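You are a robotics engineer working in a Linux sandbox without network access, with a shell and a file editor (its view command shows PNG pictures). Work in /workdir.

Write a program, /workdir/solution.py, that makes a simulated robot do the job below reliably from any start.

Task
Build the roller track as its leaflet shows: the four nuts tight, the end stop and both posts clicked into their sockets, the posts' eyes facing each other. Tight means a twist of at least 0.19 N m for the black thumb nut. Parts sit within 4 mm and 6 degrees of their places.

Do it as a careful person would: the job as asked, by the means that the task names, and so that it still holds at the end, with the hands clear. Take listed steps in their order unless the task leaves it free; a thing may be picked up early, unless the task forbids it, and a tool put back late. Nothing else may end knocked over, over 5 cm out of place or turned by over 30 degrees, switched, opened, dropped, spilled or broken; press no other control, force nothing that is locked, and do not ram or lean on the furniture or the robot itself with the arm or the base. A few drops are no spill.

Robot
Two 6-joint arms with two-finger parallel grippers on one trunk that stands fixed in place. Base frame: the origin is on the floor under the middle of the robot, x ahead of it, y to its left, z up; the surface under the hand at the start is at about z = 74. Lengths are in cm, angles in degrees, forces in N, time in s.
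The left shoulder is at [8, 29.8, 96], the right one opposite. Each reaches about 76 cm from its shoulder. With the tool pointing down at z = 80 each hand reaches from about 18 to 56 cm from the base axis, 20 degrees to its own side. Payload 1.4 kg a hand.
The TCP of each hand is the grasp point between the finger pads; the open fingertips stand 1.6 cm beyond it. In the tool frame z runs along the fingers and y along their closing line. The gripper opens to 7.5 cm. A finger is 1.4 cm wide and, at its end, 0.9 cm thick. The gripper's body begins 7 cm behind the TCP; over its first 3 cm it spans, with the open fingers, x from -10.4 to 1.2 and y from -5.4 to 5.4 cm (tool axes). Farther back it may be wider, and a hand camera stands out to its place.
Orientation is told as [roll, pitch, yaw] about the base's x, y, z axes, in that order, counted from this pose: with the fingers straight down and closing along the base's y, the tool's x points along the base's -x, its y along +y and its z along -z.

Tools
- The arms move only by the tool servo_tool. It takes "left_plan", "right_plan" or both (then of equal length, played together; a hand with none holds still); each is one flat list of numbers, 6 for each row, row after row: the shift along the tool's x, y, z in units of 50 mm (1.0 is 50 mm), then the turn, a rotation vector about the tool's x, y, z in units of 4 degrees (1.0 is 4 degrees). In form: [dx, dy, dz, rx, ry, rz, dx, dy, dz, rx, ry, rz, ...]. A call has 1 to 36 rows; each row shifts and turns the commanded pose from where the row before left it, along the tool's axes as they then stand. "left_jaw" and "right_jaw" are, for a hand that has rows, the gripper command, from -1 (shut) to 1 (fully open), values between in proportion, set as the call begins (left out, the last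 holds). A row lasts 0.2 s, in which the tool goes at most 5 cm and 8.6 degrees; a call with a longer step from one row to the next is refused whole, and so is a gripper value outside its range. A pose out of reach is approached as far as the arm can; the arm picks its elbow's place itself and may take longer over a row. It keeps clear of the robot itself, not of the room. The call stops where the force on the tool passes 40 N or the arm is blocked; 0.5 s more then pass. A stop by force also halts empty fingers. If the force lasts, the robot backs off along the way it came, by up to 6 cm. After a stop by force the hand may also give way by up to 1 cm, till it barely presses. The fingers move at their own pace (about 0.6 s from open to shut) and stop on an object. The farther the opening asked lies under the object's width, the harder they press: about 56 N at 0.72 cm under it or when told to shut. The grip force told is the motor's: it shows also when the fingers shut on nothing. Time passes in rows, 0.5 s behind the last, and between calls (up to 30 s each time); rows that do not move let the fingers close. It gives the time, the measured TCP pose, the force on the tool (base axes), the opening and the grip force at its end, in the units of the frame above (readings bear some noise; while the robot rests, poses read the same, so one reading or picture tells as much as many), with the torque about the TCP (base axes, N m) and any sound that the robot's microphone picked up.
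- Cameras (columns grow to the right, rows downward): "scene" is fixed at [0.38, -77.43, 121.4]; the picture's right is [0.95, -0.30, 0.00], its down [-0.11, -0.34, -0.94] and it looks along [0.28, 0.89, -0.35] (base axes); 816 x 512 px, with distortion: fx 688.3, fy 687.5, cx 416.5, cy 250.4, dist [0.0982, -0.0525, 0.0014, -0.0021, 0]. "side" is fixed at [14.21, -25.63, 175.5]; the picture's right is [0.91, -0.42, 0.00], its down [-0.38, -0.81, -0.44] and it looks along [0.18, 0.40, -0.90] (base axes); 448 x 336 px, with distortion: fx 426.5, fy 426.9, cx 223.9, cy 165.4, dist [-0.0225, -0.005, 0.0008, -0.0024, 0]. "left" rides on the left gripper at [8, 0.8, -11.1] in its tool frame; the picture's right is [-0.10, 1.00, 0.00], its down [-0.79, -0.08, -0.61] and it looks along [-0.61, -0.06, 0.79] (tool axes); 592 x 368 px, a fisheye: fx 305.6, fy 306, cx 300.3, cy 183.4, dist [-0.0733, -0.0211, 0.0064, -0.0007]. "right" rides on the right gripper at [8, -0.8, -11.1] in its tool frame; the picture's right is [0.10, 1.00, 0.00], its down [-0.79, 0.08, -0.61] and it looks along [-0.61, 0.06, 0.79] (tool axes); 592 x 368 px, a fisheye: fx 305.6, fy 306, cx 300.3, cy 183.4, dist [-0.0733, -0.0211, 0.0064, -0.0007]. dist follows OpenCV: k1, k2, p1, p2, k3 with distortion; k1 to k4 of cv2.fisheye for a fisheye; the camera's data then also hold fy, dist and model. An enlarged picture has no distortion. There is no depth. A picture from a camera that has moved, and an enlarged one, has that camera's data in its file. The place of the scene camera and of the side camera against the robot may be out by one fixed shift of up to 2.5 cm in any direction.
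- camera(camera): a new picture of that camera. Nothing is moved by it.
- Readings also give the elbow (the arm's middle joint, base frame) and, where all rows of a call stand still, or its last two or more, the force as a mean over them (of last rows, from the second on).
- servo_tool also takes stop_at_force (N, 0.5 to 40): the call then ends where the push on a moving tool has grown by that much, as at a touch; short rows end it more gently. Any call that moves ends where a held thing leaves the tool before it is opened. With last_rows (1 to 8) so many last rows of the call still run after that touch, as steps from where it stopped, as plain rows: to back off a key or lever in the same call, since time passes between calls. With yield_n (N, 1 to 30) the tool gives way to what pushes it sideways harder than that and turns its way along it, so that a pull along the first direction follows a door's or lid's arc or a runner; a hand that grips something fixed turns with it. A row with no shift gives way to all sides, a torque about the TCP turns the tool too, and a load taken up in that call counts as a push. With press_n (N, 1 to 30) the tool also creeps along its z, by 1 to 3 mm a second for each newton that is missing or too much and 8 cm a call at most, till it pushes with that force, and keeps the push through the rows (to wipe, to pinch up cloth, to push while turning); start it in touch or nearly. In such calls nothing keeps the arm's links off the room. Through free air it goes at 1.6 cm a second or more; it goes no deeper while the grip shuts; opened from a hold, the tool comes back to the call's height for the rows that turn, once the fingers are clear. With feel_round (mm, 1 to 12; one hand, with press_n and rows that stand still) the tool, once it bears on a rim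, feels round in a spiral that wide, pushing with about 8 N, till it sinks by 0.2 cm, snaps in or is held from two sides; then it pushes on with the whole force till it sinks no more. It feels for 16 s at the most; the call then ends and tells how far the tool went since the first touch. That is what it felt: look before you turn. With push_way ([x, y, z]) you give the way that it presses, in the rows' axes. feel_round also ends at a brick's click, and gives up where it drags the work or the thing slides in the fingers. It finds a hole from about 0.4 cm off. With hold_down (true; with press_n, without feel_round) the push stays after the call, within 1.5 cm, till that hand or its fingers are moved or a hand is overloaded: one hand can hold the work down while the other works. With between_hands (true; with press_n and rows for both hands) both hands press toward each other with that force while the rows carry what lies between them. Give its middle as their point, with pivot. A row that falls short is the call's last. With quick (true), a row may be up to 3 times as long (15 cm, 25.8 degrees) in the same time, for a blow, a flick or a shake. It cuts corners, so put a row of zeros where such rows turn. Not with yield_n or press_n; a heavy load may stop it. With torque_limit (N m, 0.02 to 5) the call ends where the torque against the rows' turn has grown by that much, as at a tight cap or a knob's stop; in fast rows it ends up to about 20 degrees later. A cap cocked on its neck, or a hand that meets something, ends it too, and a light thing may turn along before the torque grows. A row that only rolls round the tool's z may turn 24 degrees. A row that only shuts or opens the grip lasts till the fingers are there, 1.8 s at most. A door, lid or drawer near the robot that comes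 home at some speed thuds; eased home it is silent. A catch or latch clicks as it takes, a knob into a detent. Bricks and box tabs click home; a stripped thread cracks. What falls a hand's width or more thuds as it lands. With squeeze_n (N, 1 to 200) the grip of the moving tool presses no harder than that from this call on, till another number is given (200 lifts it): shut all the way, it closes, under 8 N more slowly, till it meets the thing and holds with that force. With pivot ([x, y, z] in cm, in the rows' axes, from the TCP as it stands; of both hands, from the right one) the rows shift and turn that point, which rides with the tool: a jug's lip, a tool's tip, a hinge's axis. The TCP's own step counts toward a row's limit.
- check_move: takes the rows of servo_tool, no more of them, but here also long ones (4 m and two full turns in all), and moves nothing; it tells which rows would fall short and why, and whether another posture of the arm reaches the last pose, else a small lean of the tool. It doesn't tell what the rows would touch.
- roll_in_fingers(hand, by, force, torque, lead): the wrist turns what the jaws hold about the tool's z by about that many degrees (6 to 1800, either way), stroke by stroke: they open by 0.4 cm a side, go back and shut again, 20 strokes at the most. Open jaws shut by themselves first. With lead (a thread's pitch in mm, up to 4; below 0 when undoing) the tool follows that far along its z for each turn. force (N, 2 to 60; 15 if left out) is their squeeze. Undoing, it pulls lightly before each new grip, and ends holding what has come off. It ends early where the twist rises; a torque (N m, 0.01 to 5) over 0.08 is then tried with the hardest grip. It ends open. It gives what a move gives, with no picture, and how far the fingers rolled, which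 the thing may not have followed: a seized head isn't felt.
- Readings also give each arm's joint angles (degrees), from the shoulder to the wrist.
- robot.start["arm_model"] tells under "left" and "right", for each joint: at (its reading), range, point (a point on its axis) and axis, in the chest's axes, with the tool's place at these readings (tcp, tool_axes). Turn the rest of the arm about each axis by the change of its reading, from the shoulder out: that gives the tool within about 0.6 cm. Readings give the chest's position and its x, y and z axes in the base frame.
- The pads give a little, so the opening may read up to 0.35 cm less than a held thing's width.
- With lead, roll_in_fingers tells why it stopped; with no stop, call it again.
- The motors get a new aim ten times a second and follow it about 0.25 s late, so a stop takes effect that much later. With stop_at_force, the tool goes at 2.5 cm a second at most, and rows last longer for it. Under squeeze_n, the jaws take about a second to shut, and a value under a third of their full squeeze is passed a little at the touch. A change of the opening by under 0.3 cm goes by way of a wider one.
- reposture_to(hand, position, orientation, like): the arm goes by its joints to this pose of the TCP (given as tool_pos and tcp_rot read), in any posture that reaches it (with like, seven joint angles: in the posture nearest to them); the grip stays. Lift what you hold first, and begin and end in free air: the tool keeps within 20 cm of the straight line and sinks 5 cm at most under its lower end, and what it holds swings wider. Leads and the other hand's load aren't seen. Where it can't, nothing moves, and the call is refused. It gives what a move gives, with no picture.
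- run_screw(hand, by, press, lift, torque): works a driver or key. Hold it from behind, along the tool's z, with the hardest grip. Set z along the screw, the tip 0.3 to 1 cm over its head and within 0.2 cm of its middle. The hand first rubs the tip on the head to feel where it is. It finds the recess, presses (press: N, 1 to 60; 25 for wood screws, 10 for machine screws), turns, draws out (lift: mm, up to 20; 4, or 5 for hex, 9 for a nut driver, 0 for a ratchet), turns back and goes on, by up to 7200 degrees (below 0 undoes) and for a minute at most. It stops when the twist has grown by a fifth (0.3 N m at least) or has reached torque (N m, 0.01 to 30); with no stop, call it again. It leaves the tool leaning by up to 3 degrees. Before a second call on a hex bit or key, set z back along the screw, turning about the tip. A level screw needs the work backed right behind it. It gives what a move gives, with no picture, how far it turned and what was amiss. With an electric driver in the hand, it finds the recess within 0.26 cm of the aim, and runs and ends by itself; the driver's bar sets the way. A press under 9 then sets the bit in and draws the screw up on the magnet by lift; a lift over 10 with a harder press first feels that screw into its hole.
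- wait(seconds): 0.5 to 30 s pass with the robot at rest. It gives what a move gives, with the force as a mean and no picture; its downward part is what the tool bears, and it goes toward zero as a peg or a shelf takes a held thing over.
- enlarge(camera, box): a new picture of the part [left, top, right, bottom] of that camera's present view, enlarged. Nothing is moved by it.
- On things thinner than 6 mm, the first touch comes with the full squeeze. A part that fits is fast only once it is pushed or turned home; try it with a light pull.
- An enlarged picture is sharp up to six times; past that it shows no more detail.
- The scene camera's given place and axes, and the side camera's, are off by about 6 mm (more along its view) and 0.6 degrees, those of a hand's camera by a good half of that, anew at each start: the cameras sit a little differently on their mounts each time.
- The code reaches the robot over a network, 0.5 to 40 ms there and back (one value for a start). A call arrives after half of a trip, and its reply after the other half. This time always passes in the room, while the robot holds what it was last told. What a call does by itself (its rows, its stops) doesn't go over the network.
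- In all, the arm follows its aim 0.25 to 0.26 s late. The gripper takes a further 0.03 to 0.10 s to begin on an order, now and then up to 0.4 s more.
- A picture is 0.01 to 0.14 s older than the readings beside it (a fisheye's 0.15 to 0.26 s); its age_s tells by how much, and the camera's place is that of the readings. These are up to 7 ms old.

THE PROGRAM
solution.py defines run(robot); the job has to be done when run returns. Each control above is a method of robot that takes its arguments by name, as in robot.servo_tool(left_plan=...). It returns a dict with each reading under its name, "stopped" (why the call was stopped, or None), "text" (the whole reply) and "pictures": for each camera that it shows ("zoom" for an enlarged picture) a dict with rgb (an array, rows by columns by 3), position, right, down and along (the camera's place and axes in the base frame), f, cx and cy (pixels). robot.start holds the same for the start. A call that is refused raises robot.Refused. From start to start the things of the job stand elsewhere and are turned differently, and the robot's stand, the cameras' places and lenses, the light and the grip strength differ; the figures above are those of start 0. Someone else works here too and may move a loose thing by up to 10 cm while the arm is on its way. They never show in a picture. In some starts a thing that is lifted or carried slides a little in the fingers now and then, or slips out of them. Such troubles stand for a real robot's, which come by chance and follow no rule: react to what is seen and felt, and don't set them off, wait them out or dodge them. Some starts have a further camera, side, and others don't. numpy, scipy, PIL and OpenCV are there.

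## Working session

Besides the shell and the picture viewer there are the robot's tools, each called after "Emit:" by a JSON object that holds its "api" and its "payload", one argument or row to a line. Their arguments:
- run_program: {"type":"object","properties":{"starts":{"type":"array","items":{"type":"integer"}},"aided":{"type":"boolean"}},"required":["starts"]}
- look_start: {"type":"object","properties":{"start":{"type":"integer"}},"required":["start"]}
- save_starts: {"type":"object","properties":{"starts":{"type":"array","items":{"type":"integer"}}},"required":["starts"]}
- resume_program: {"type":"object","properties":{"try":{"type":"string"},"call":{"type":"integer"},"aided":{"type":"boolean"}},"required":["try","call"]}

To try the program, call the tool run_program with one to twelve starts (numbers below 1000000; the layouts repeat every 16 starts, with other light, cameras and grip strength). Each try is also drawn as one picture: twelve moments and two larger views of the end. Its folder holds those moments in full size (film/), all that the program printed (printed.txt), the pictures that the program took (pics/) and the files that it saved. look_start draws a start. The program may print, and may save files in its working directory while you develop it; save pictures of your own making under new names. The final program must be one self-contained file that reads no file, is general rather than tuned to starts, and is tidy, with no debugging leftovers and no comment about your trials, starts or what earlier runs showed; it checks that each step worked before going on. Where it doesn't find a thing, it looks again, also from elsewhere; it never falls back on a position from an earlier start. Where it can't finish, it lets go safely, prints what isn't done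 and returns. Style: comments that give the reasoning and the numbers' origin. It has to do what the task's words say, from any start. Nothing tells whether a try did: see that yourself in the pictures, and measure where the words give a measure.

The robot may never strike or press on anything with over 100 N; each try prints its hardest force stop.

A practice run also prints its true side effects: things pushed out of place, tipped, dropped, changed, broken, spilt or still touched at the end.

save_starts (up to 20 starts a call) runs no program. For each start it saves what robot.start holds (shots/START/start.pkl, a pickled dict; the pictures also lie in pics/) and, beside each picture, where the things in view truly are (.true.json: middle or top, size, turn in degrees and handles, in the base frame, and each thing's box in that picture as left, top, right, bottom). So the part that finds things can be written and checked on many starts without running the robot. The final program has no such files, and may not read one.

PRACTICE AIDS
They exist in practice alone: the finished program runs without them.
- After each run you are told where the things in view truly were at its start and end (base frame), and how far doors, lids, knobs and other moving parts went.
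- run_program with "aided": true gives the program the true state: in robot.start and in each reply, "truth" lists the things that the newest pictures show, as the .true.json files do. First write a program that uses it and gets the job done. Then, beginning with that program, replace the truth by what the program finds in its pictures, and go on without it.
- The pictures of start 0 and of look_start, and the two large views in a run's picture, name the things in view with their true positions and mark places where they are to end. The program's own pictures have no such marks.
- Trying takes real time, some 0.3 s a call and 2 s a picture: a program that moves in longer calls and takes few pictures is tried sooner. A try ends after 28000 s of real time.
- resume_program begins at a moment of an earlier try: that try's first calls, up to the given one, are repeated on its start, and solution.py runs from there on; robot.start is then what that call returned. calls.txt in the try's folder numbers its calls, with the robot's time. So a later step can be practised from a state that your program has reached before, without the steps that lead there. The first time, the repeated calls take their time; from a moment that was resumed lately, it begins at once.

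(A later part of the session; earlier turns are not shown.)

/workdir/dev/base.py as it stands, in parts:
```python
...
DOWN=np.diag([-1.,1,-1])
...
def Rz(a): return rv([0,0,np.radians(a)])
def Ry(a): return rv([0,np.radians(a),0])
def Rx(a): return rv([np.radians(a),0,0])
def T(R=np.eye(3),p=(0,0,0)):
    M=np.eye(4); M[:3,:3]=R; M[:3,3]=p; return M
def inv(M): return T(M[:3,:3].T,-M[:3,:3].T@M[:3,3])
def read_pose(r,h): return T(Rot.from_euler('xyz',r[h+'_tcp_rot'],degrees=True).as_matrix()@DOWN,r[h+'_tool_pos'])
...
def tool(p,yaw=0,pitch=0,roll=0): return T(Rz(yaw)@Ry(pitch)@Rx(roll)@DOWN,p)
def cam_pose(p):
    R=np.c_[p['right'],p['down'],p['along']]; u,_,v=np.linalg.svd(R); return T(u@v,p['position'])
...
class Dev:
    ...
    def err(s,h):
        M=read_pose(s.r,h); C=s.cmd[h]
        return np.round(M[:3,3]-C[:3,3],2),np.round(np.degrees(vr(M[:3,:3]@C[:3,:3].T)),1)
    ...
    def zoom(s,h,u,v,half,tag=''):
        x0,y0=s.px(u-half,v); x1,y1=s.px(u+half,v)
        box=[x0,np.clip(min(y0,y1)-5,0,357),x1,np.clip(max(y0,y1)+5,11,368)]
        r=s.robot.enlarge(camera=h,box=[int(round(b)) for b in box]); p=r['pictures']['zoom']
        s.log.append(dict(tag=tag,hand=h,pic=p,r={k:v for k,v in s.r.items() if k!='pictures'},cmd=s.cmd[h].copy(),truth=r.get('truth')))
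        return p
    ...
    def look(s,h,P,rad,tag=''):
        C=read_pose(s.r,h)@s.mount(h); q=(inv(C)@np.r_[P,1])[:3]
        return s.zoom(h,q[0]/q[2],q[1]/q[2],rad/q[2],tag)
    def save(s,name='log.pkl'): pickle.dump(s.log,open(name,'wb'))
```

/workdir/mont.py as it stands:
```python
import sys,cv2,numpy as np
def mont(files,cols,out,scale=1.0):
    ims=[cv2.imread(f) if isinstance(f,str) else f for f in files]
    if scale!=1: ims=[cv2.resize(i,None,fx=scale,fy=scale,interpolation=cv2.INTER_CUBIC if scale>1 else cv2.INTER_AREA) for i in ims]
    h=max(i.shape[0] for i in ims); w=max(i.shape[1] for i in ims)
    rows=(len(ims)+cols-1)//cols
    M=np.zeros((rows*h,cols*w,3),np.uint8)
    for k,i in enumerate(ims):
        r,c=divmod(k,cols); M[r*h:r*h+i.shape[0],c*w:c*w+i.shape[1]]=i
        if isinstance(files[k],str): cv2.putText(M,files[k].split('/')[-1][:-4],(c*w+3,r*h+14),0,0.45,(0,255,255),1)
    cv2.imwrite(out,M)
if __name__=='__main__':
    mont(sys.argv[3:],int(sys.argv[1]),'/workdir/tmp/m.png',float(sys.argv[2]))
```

```bash
cd /workdir/dev; cat >> base.py <<'EOF'

LO=np.array([-148,-88,-88,-178,-88,-118.]); HI=np.array([148,118,85,-2,88,118.])
def basepos(h): return np.array([6,30 if h=='left' else -30,96.])
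def canon(r,h):
    q=r[h+'_joint angles']; g=1 if h=='left' else -1
    return np.array([-g*q[0],q[1],q[3]-90,q[4]-90,g*(q[5]-90),g*q[6]])
def fk(h,a,frames=False):
    M=T(Rz(a[0]),basepos(h)); F=[M]
    for R,p in((Ry(a[1]),(2,0,0)),(Ry(a[2]),(0,0,26.4)),(Ry(a[3]),(24.5,0,6)),(Rx(a[4]),(0,0,-7.4)),(Rz(a[5]),(0,0,0))):
        M=M@T(R,p); F.append(M)
    M=M@T(DOWN,(-4.4,0,-16.63))
    return (M,F) if frames else M
def ik(h,M):
    E=M@inv(T(DOWN,(-4.4,0,-16.63))); p=E[:3,3]-basepos(h)
    a1=np.degrees(np.arctan2(p[1],p[0])); R=Rz(-a1)@E[:3,:3]
    pitch,a5,a6=Rot.from_matrix(R).as_euler('YXZ',degrees=True)
    w=Rz(-a1)@p+Ry(pitch)@[0,0,7.4]-[2,0,0]; d=np.hypot(w[0],w[2]); L1=26.4; L2=np.hypot(24.5,6)
    c=(d*d-L1*L1-L2*L2)/(2*L1*L2)
    if abs(c)>1: return None
    bend=np.arccos(c); a2=np.degrees(np.arctan2(w[0],w[2])-np.arctan2(L2*np.sin(bend),L1+L2*np.cos(bend)))
    a3=np.degrees(bend-np.arctan2(24.5,6))
    return np.array([a1,a2,a3,pitch-a2-a3,a5,a6])
def reach(h,M):
    a=ik(h,M)
    if a is None: return -99
    return min((a-LO).min(),(HI-a).min(),a[2]+76.2-10)
EOF
python3 -c "
from base import *
L=pickle.load(open('/workdir/runs/004_start8/log.pkl','rb'))
for e in L[:16:3]:
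    M=read_pose(e['r'],'left'); a=canon(e['r'],'left'); print(np.round(a,1),np.round(ik('left',M),1),np.round(fk('left',a)[:3,3]-M[:3,3],2))
    C=cam_pose(e['pic']); X=inv(M)@C; print(np.round(X[:3].T,3).tolist())
print(L[10]['r']['text'])
M=read_pose(e['r'],'right'); a=canon(e['r'],'right'); print(np.round(a,1),np.round(ik('right',M),1),np.round(fk('right',a)[:3,3]-M[:3,3],2))
print(L[0]['truth'])
"
cd /workdir; cat > solution.py <<'EOF'
import sys; sys.path.insert(0,'/workdir/dev')
from base import *
def run(robot):
    d=Dev(robot); h='left'
    B=T(Rz(-88),(29.9,24.7,74))
    def b(*p): return (B@np.r_[p,1])[:3]
    def go(h,M,**k):
        if reach(h,M)<2: print('unreachable',M[:3,3],ik(h,M)); return False
        d.go(h,M,settle=5,**k); print(M[:3,3],'err',*d.err(h)); return True
    # bed details, each with a wide view for the camera's pose
    for M,looks in [(tool([33,33,88]),[(b(-10.7,-3.7,4),4),(b(0,-6.5,1),3)]),
                    (tool([40,16,88]),[(b(10.7,3.7,4),4),(b(10.7,0,1),3),(b(0,6.5,1),3)]),
                    (tool([30,26,88],-90),[(b(10.7,3.7,4),4),(b(10.7,-3.7,4),4),(b(10.7,0,1),3)]),
                    (tool([33,22,90],0,-25),[(b(10.7,3.7,4),4),(b(-10.7,3.7,4),4),(b(0,6.5,1),3),([42.3,25.9,77],11),([33.6,8.1,78.2],5.5)]),
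                    (tool([45,26,92]),[([44.9,25.8,77],13),([42.3,33,77],4),([53.3,26.2,74.7],2.5)]),
                    (tool([44,26,90],90),[([44.9,25.8,77],13),([42.3,19,77],4)]),
                    (tool([40,12,90],-40),[([33.6,8.1,78.2],5.5),([46.3,11,74.6],3),([46.3,0.7,74.6],13)]),
                    (tool([36,10,90],-80,-15),[([33.6,8.1,78.2],5.5),([33.9,-6.2,78.2],5.5),([39.9,-1.7,74.7],2.5)]),
                    (tool([27,6,90],-40),[([22.3,-0.9,76],11),([22.7,6.3,76],5.5),([33.6,8.1,78.2],5.5)]),
                    (tool([25,9,90],-90),[([22.3,-0.9,76],11),([22.7,6.3,76],5.5)]),
                    ]:
        if go(h,M):
            d.look(h,b(0,0,1),17,'bed')
            for P,rad in looks: d.look(h,P,rad,'detail')
    go(h,tool([28,30,97]))
    for j in (1,0,-1):
        d.go(h,d.cmd[h],jaw=j,settle=5); print(d.r['left_width']); d.zoom(h,0,0.1,0.6,'fingers')
    h='right'
    go(h,tool([30,-20,97]))
    S=[21,-16,78]
    for M,looks in [(tool([28,-16,90]),[(S,7),([33.9,-6.2,78.2],5.5)]),
                    (tool([26,-20,90],60),[(S,7),([33.9,-6.2,78.2],5.5),([22.3,-0.9,76],11)]),
                    (tool([24,-24,90],90,-15),[(S,7),([33.9,-6.2,78.2],5.5),([34.5,-11.3,74.7],2.5)]),
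                    (tool([40,-12,90],60),[([33.9,-6.2,78.2],5.5),([34.5,-11.3,74.7],2.5),([46.3,-10,74.6],3)]),
                    ]:
        if go(h,M):
            for P,rad in looks: d.look(h,P,rad,'detail')
    # the left gripper seen from the right camera
    go(h,tool([30,-10,97],90))
    d.go('left',tool([32,14,92]),jaw=0.0)
    d.look(h,[36,14,99],14,'grip')
    robot.enlarge(camera='scene',box=[250,0,650,300])
    d.go('left',tool([32,14,92],80),jaw=0.0)
    d.look(h,[32,14,99],14,'grip')
    d.save()
EOF
```

```text
[ -8.9   9.9   5.8 -16.2   0.2   8.5] [ -9.    9.9   5.8 -16.1   0.2   8.5] [0.04 0.03 0.01]
[[-0.096, 0.995, 0.002], [-0.788, -0.074, -0.612], [-0.609, -0.06, 0.791], [7.989, 0.719, -11.055]]
[  6.5   1.1  22.7 -23.4  -0.3  38. ] [  6.5   1.1  22.8 -23.4  -0.3  38. ] [0.   0.02 0.02]
[[-0.096, 0.995, 0.001], [-0.788, -0.076, -0.611], [-0.608, -0.059, 0.792], [8.037, 0.723, -11.09]]
[-25.9   7.2  16.3 -23.5  -0.2 -18.3] [-25.9   7.3  16.2 -23.5  -0.2 -18.4] [-0.04  0.03  0.  ]
[[-0.096, 0.995, 0.001], [-0.787, -0.075, -0.613], [-0.61, -0.059, 0.79], [7.955, 0.745, -11.087]]
[-10.1   3.9   6.2 -10.2   0.5   9.4] [-10.1   3.8   6.2 -10.2   0.5   9.4] [ 0.02 -0.03 -0.01]
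[[-0.096, 0.995, 0.002], [-0.788, -0.074, -0.611], [-0.608, -0.06, 0.791], [7.989, 0.689, -11.092]]
[-58.6   0.3  40.7 -51.1  15.8  26.7] [-58.5   0.2  40.7 -51.1  15.8  26.7] [-0.05  0.   -0.03]
[[-0.096, 0.995, 0.001], [-0.787, -0.076, -0.612], [-0.609, -0.06, 0.791], [7.987, 0.722, -11.092]]
[-43.2   4.8  28.  -30.6  19.8  29.3] [-43.1   4.8  28.  -30.5  19.8  29.3] [ 0.02 -0.04  0.01]
[[-0.097, 0.995, 0.002], [-0.787, -0.075, -0.613], [-0.61, -0.061, 0.79], [7.993, 0.756, -11.099]]
clock: 33.2
left_tool_pos: [35.57, 24.96, 99.66]
left_tcp_rot: [0.2, 3.9, 0.6]
left_ft_force: [-1.3, 0.1, -1.9]
left_torque: [0.0, -0.03, 0.03]
left_width: 7.51
left_grip_force: 0.0
left_joint angles: [8.2, 19.6, 0.0, 78.6, 85.7, 89.5, 8.8]
left_elbow: [16.7, 28.3, 121.11]
left hand out of reach, approached as far as the arm can: row 2 (row 2: joint 4 at its end (1 is at the shoulder); short by 1.1 cm and 2.0 degrees)
right_tool_pos: [30.84, -36.9, 97.02]
right_tcp_rot: [-0.4, 0.6, -0.5]
right_ft_force: [0.6, -0.1, 0.0]
right_torque: [0.01, 0.02, -0.04]
right_width: 7.51
right_grip_force: 0.1
right_joint angles: [-13.1, 6.6, 0.0, 99.9, 73.9, 90.5, -12.6]
right_elbow: [10.74, -30.93, 122.18]
left joints allow a turn about the tool's z of: [130.0, -110.0]
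chest position: [0.01, 0.01, 96.0]
chest axes: [[1.0, 0.0, 0.0], [0.0, 1.0, 0.0], [0.0, 0.0, 1.0]]
[-13.1   6.6   9.9 -16.1  -0.5  12.6] [-13.1   6.6   9.9 -16.   -0.5  12.6] [ 0.02 -0.02  0.01]
[{'name': 'track bed', 'centre': [29.9, 24.7, 77.9], 'size': [25.0, 16.0, 7.8], 'yaw': -88.0, 'tilt': 0, 'foot_top_z': [74.0, 81.8]}, {'name': 'notched side plate', 'centre': [42.3, 25.9, 77.1], 'size': [19.8, 0.6, 4.6], 'yaw': -93.0, 'tilt': 0, 'foot_top_z': [74.8, 79.4]}, {'name': 'guide rail', 'centre': [46.3, 0.7, 74.6], 'size': [23.6, 1.6, 1.2], 'yaw': -89.0, 'tilt': 0, 'foot_top_z': [74.0, 75.2]}, {'name': 'notched side plate', 'centre': [47.5, 25.6, 77.1], 'size': [19.8, 0.6, 4.6], 'yaw': -93.0, 'tilt': 0, 'foot_top_z': [74.8, 79.4]}, {'name': 'guide rail', 'centre': [53.7, -0.8, 74.6], 'size': [23.6, 1.6, 1.2], 'yaw': -92.0, 'tilt': 0, 'foot_top_z': [74.0, 75.2]}, {'name': 'track roller', 'centre': [22.7, 6.3, 76.0], 'size': [2.0, 2.0, 8.4], 'yaw': -93.0, 'tilt': 90, 'foot_top_z': [74.8, 77.1]}, {'name': 'track roller', 'centre': [22.5, 2.7, 76.0], 'size': [2.0, 2.0, 8.4], 'yaw': -93.0, 'tilt': 90, 'foot_top_z': [74.8, 77.1]}, {'name': 'track roller', 'centre': [22.3, -0.9, 76.0], 'size': [2.0, 2.0, 8.4], 'yaw': -93.0, 'tilt': 90, 'foot_top_z': [74.8, 77.1]}, {'name': 'track roller', 'centre': [22.1, -4.5, 76.0], 'size': [2.0, 2.0, 8.4], 'yaw': -93.0, 'tilt': 90, 'foot_top_z': [74.8, 77.1]}, {'name': 'track roller', 'centre': [21.9, -8.1, 76.0], 'size': [2.0, 2.0, 8.4], 'yaw': -93.0, 'tilt': 90, 'foot_top_z': [74.8, 77.1]}, {'name': 'black thumb nut', 'centre': [34.5, -11.3, 74.7], 'size': [2.5, 2.5, 1.4], 'yaw': 138.0, 'tilt': 0, 'foot_top_z': [74.0, 75.4]}, {'name': 'black thumb nut', 'centre': [49.0, -17.6, 74.7], 'size': [2.5, 2.5, 1.4], 'yaw': -68.0, 'tilt': 0, 'foot_top_z':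 [74.0, 75.4]}, {'name': 'black thumb nut', 'centre': [53.3, 26.2, 74.7], 'size': [2.5, 2.5, 1.4], 'yaw': 145.0, 'tilt': 0, 'foot_top_z': [74.0, 75.4]}, {'name': 'black thumb nut', 'centre': [39.9, -1.7, 74.7], 'size': [2.5, 2.5, 1.4], 'yaw': -27.0, 'tilt': 0, 'foot_top_z': [74.0, 75.4]}, {'name': 'light sender', 'centre': [33.9, -6.2, 78.2], 'size': [2.2, 2.3, 8.4], 'yaw': -126.0, 'tilt': 0, 'foot_top_z': [74.0, 82.4]}, {'name': 'reflector post', 'centre': [33.6, 8.1, 78.2], 'size': [2.2, 2.3, 8.4], 'yaw': 8.0, 'tilt': 0, 'foot_top_z': [74.0, 82.4]}]
```

Emit:
{"api": "run_program", "payload": {
  "starts": [8],
  "aided": true
}}

```text
start 8: the program ran to its end; ended at 72 s after 78 calls; force stops 0; side effects: none; picture: runs/005_start8/film.png
truly, at the start (base frame, cm): track bed middle [29.9, 24.7, 77.9], turned -88.0 degrees; notched side plate middle [42.3, 25.9, 77.1], turned -93.0 degrees; guide rail middle [46.3, 0.7, 74.6], turned -89.0 degrees; notched side plate middle [47.5, 25.6, 77.1], turned -93.0 degrees; guide rail middle [53.7, -0.8, 74.6], turned -92.0 degrees; track roller middle [22.7, 6.3, 76.0], turned -93.0 degrees; track roller middle [22.5, 2.7, 76.0], turned -93.0 degrees; track roller middle [22.3, -0.9, 76.0], turned -93.0 degrees; track roller middle [22.1, -4.5, 76.0], turned -93.0 degrees; track roller middle [21.9, -8.1, 76.0], turned -93.0 degrees; black thumb nut middle [34.5, -11.3, 74.7], turned 138.0 degrees; black thumb nut middle [49.0, -17.6, 74.7], turned -68.0 degrees; black thumb nut middle [53.3, 26.2, 74.7], turned 145.0 degrees; black thumb nut middle [39.9, -1.7, 74.7], turned -27.0 degrees; light sender middle [33.9, -6.2, 78.2], turned -126.0 degrees; reflector post middle [33.6, 8.1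, 78.2], turned 8.0 degrees
truly, at the end (base frame, cm): track bed middle [29.9, 24.7, 77.9], turned -88.0 degrees; notched side plate middle [42.3, 25.9, 77.1], turned -93.0 degrees; guide rail middle [46.3, 0.7, 74.6], turned -89.0 degrees; notched side plate middle [47.5, 25.6, 77.1], turned -93.0 degrees; guide rail middle [53.7, -0.8, 74.6], turned -92.0 degrees; track roller middle [22.7, 6.3, 76.0], turned -93.0 degrees; track roller middle [22.5, 2.7, 76.0], turned -93.0 degrees; track roller middle [22.3, -0.9, 76.0], turned -93.0 degrees; track roller middle [22.1, -4.5, 76.0], turned -93.0 degrees; track roller middle [21.9, -8.1, 76.0], turned -93.0 degrees; black thumb nut middle [34.5, -11.3, 74.7], turned 138.0 degrees; black thumb nut middle [49.0, -17.6, 74.7], turned -68.0 degrees; black thumb nut middle [53.3, 26.2, 74.7], turned 145.0 degrees; black thumb nut middle [39.9, -1.7, 74.7], turned -27.0 degrees; light sender middle [33.9, -6.2, 78.2], turned -126.0 degrees; reflector post middle [33.6, 8.1, 78.2], turned 8.0 degrees
[33. 33. 88.] err [-0.16 -0.13  0.09] [0.4 0.4 0.3]
[40. 16. 88.] err [-0.07 -0.12  0.06] [-0.1 -0.5 -0.6]
[30. 26. 88.] err [-0.18  0.16 -0.15] [0.3 0.4 0.5]
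[33. 22. 90.] err [-0.21 -0.02 -0.05] [ 0.3  0.7 -0.6]
[45. 26. 92.] err [0.04 0.05 0.12] [ 0.2 -0.4  0.5]
[44. 26. 90.] err [-0.18  0.01 -0.01] [ 0.3  0.3 -0.8]
[40. 12. 90.] err [ 0.02 -0.08  0.1 ] [-0.1 -0.4  0.5]
[36. 10. 90.] err [-0.04  0.17 -0.07] [0.8 0.1 0.8]
[27.  6. 90.] err [ 0.22 -0.1   0.08] [-0.7 -0.2 -0.5]
[25.  9. 90.] err [ 0.03  0.09 -0.01] [0.2 0.4 0.8]
[28. 30. 97.] err [0.05 0.14 0.17] [ 0.2 -0.5 -0.8]
7.51
3.82
0.0
[ 30. -20.  97.] err [-0.11  0.08  0.07] [0.1 0.3 0.3]
[ 28. -16.  90.] err [-0.12 -0.01  0.08] [0.2 0.3 0.3]
[ 26. -20.  90.] err [-0.15  0.   -0.02] [ 0.1  0.4 -0.6]
[ 24. -24.  90.] err [0.19 0.   0.05] [-0.5 -0.4 -0.9]
[ 40. -12.  90.] err [-0.1   0.11 -0.07] [ 0.5 -0.4  0.4]
[ 30. -10.  97.] err [-0.02  0.35 -0.15] [ 0.3  0.2 -0.5]
```

```bash
cd /workdir; d=$(ls -d runs/* | tail -1); python3 mont.py 4 0.75 $(ls $d/pics/*zoom.png | head -16)
```

```text
(no output)
```

View /workdir/tmp/m.png

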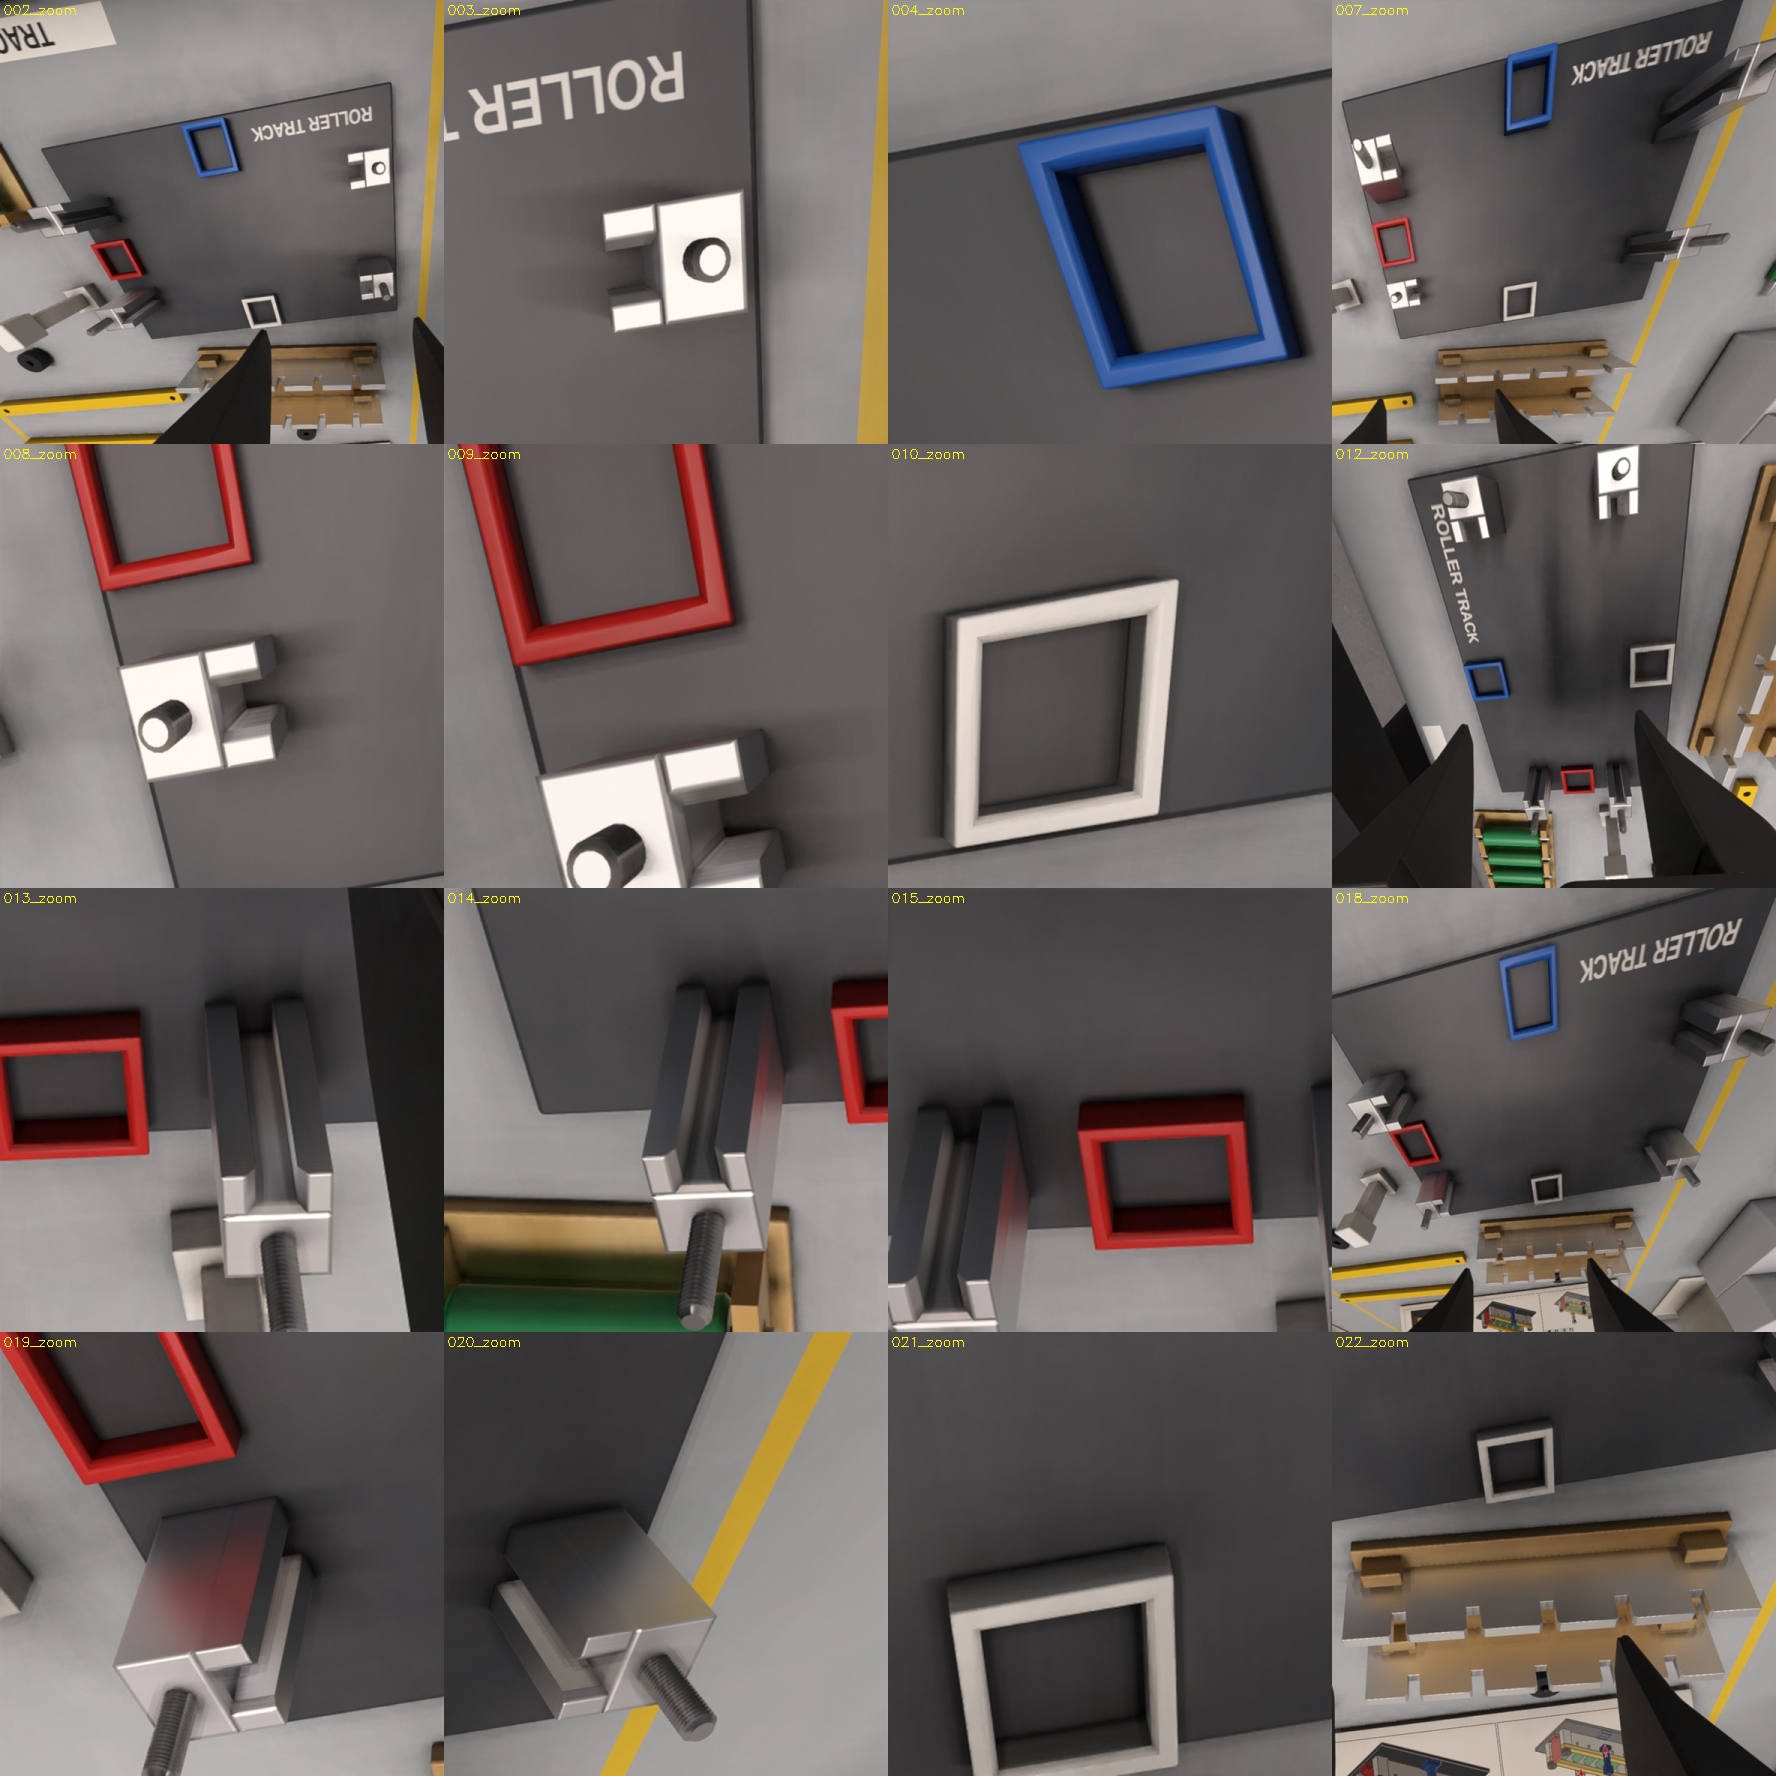

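```bash
cd /workdir; d=$(ls -d runs/* | tail -1); python3 mont.py 5 0.62 $(ls $d/pics/*zoom.png | tail -n +17 | head -20); cp tmp/m.png tmp/m2.png;  python3 mont.py 5 0.62 $(ls $d/pics/*zoom.png | tail -n +37)
```

```text
(no output)
```

View /workdir/tmp/m2.png

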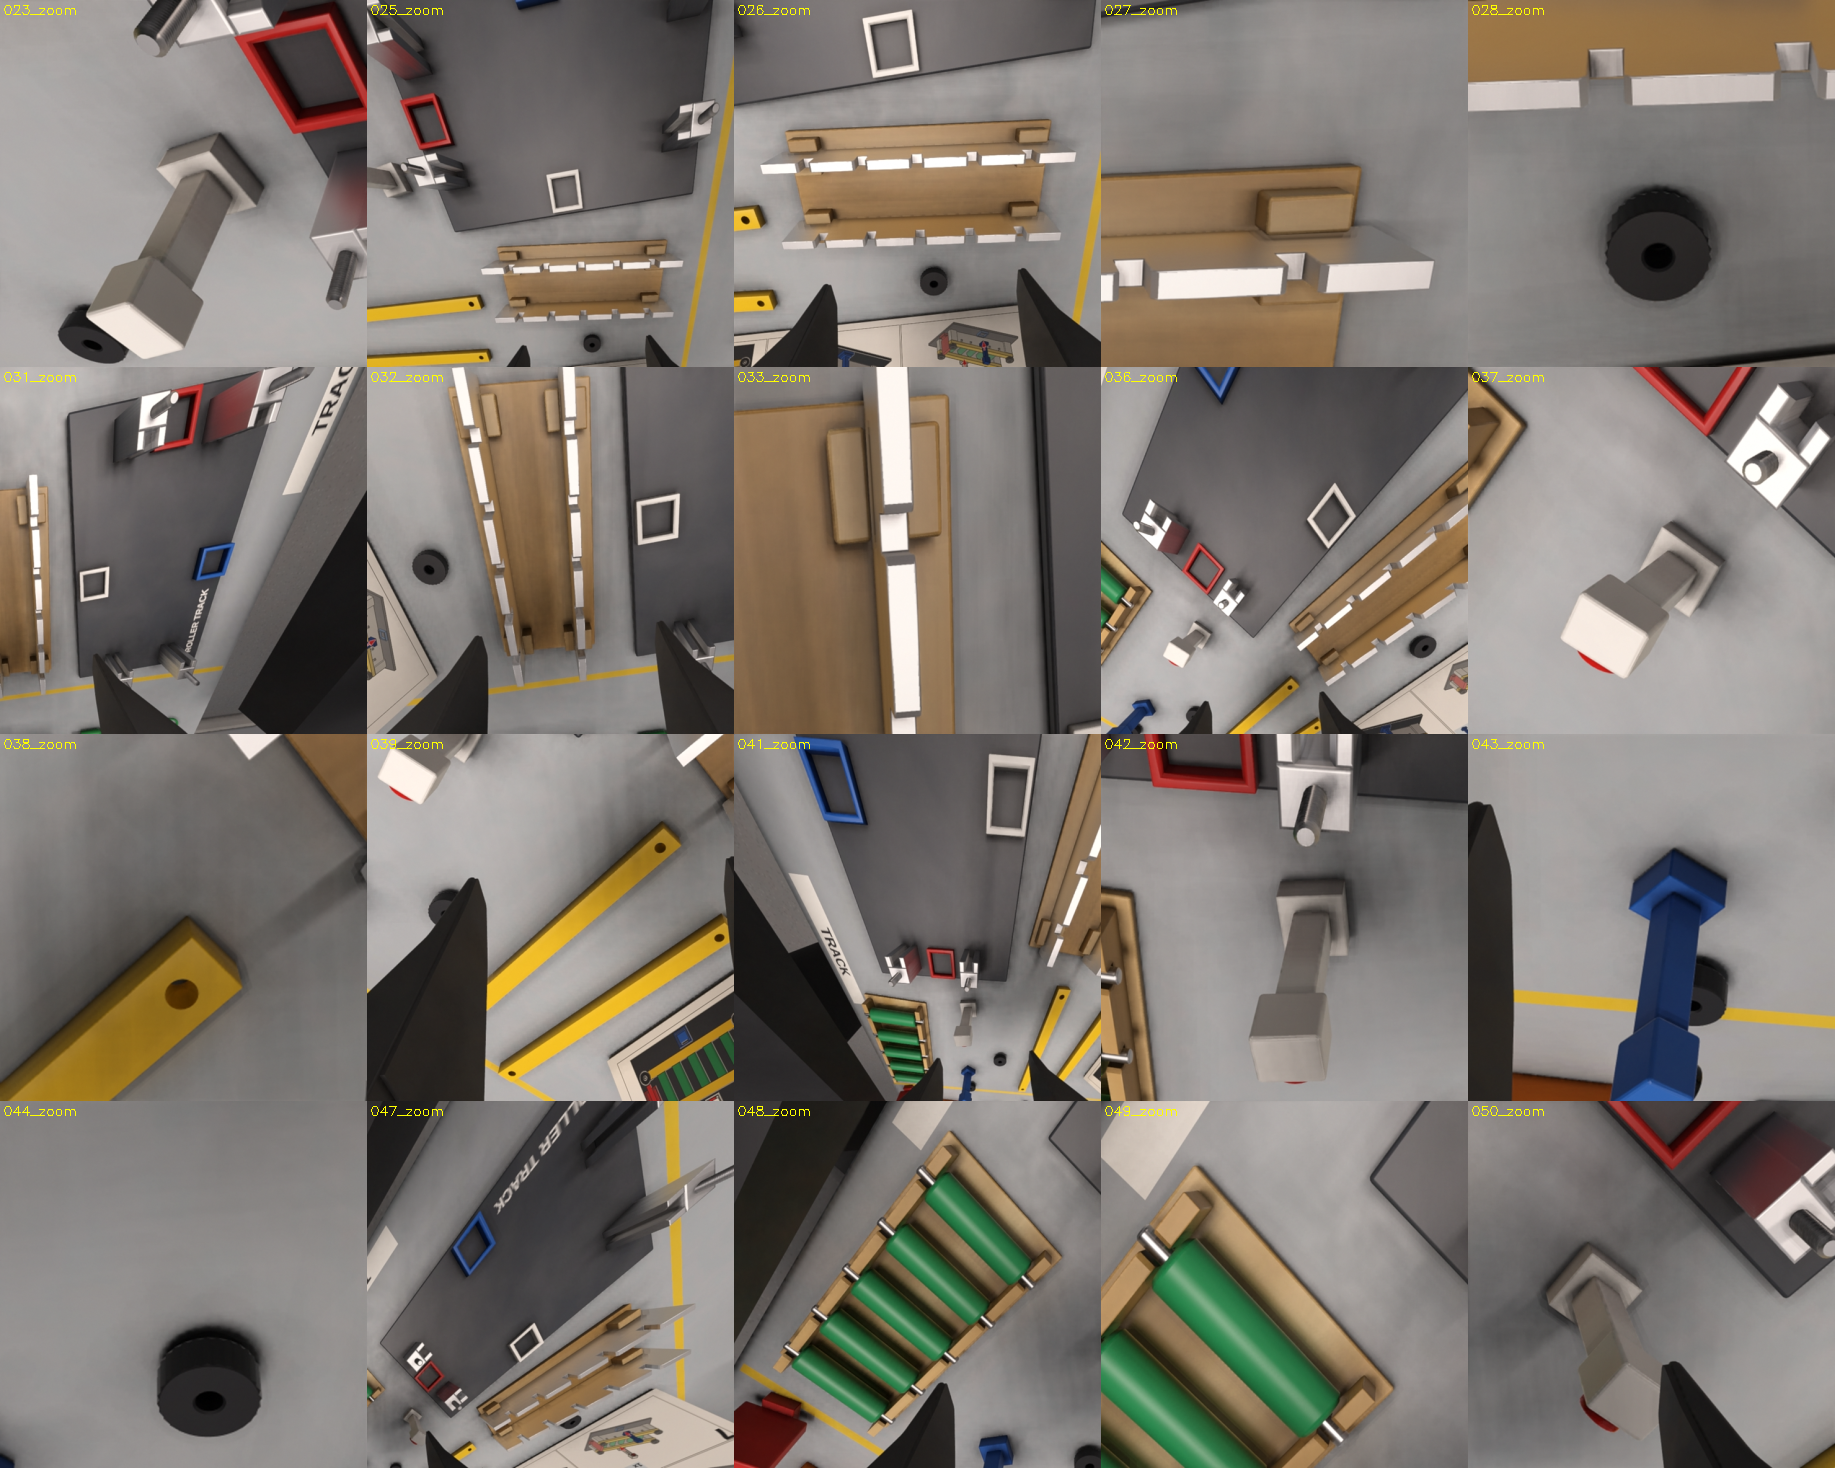

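View /workdir/tmp/m.png

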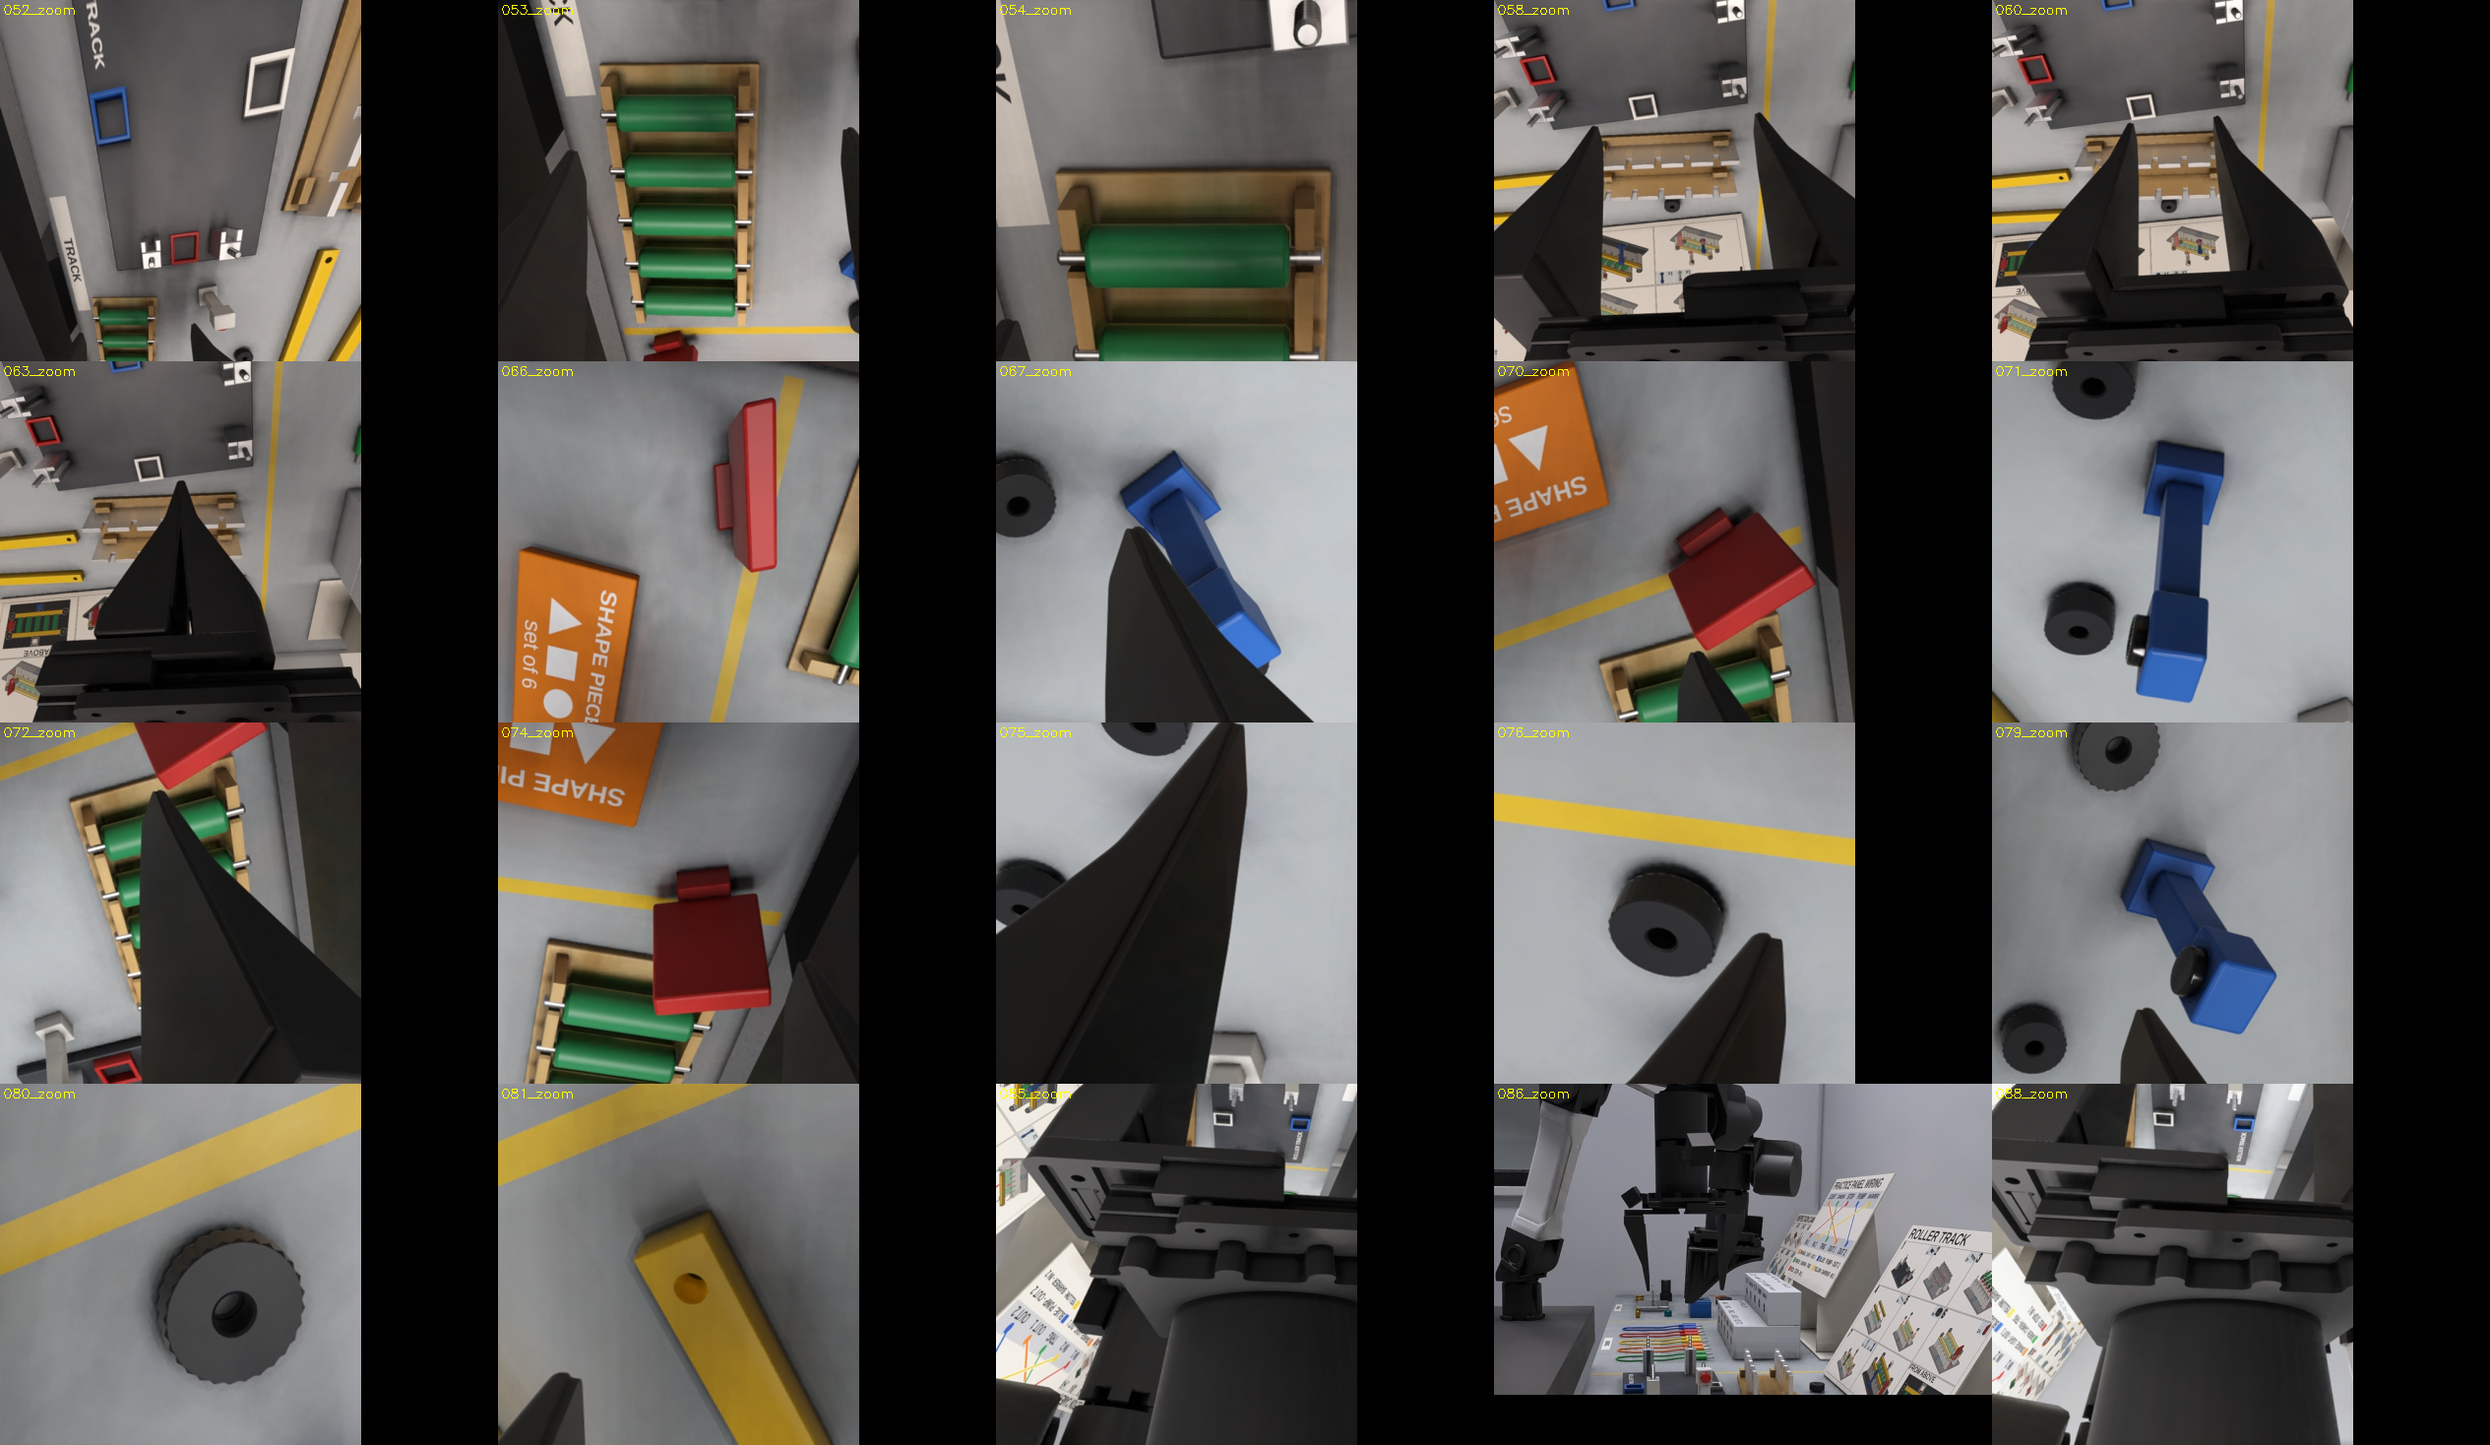

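```bash
cd /workdir/dev; cat > tri.py <<'EOF'
from base import *
from scipy.optimize import least_squares
import sys
def crop(run,name,x,y,w,s,out='/workdir/tmp/c.png'):
    im=cv2.imread(f'/workdir/runs/{run}/pics/{name}.png'); c=cv2.resize(im[y:y+w,x:x+w],None,fx=s,fy=s,interpolation=cv2.INTER_CUBIC); return c
EOF
python3 - <<'EOF'
import cv2,numpy as np
ims=[cv2.imread(f'/workdir/runs/004_start8/pics/{n}_zoom.png') for n in('002','017')]
ims=[cv2.resize(i,None,fx=1.6,fy=1.6,interpolation=cv2.INTER_CUBIC) for i in ims]
cv2.imwrite('/workdir/tmp/m.png',np.hstack(ims))
EOF
```

```text
(no output)
```

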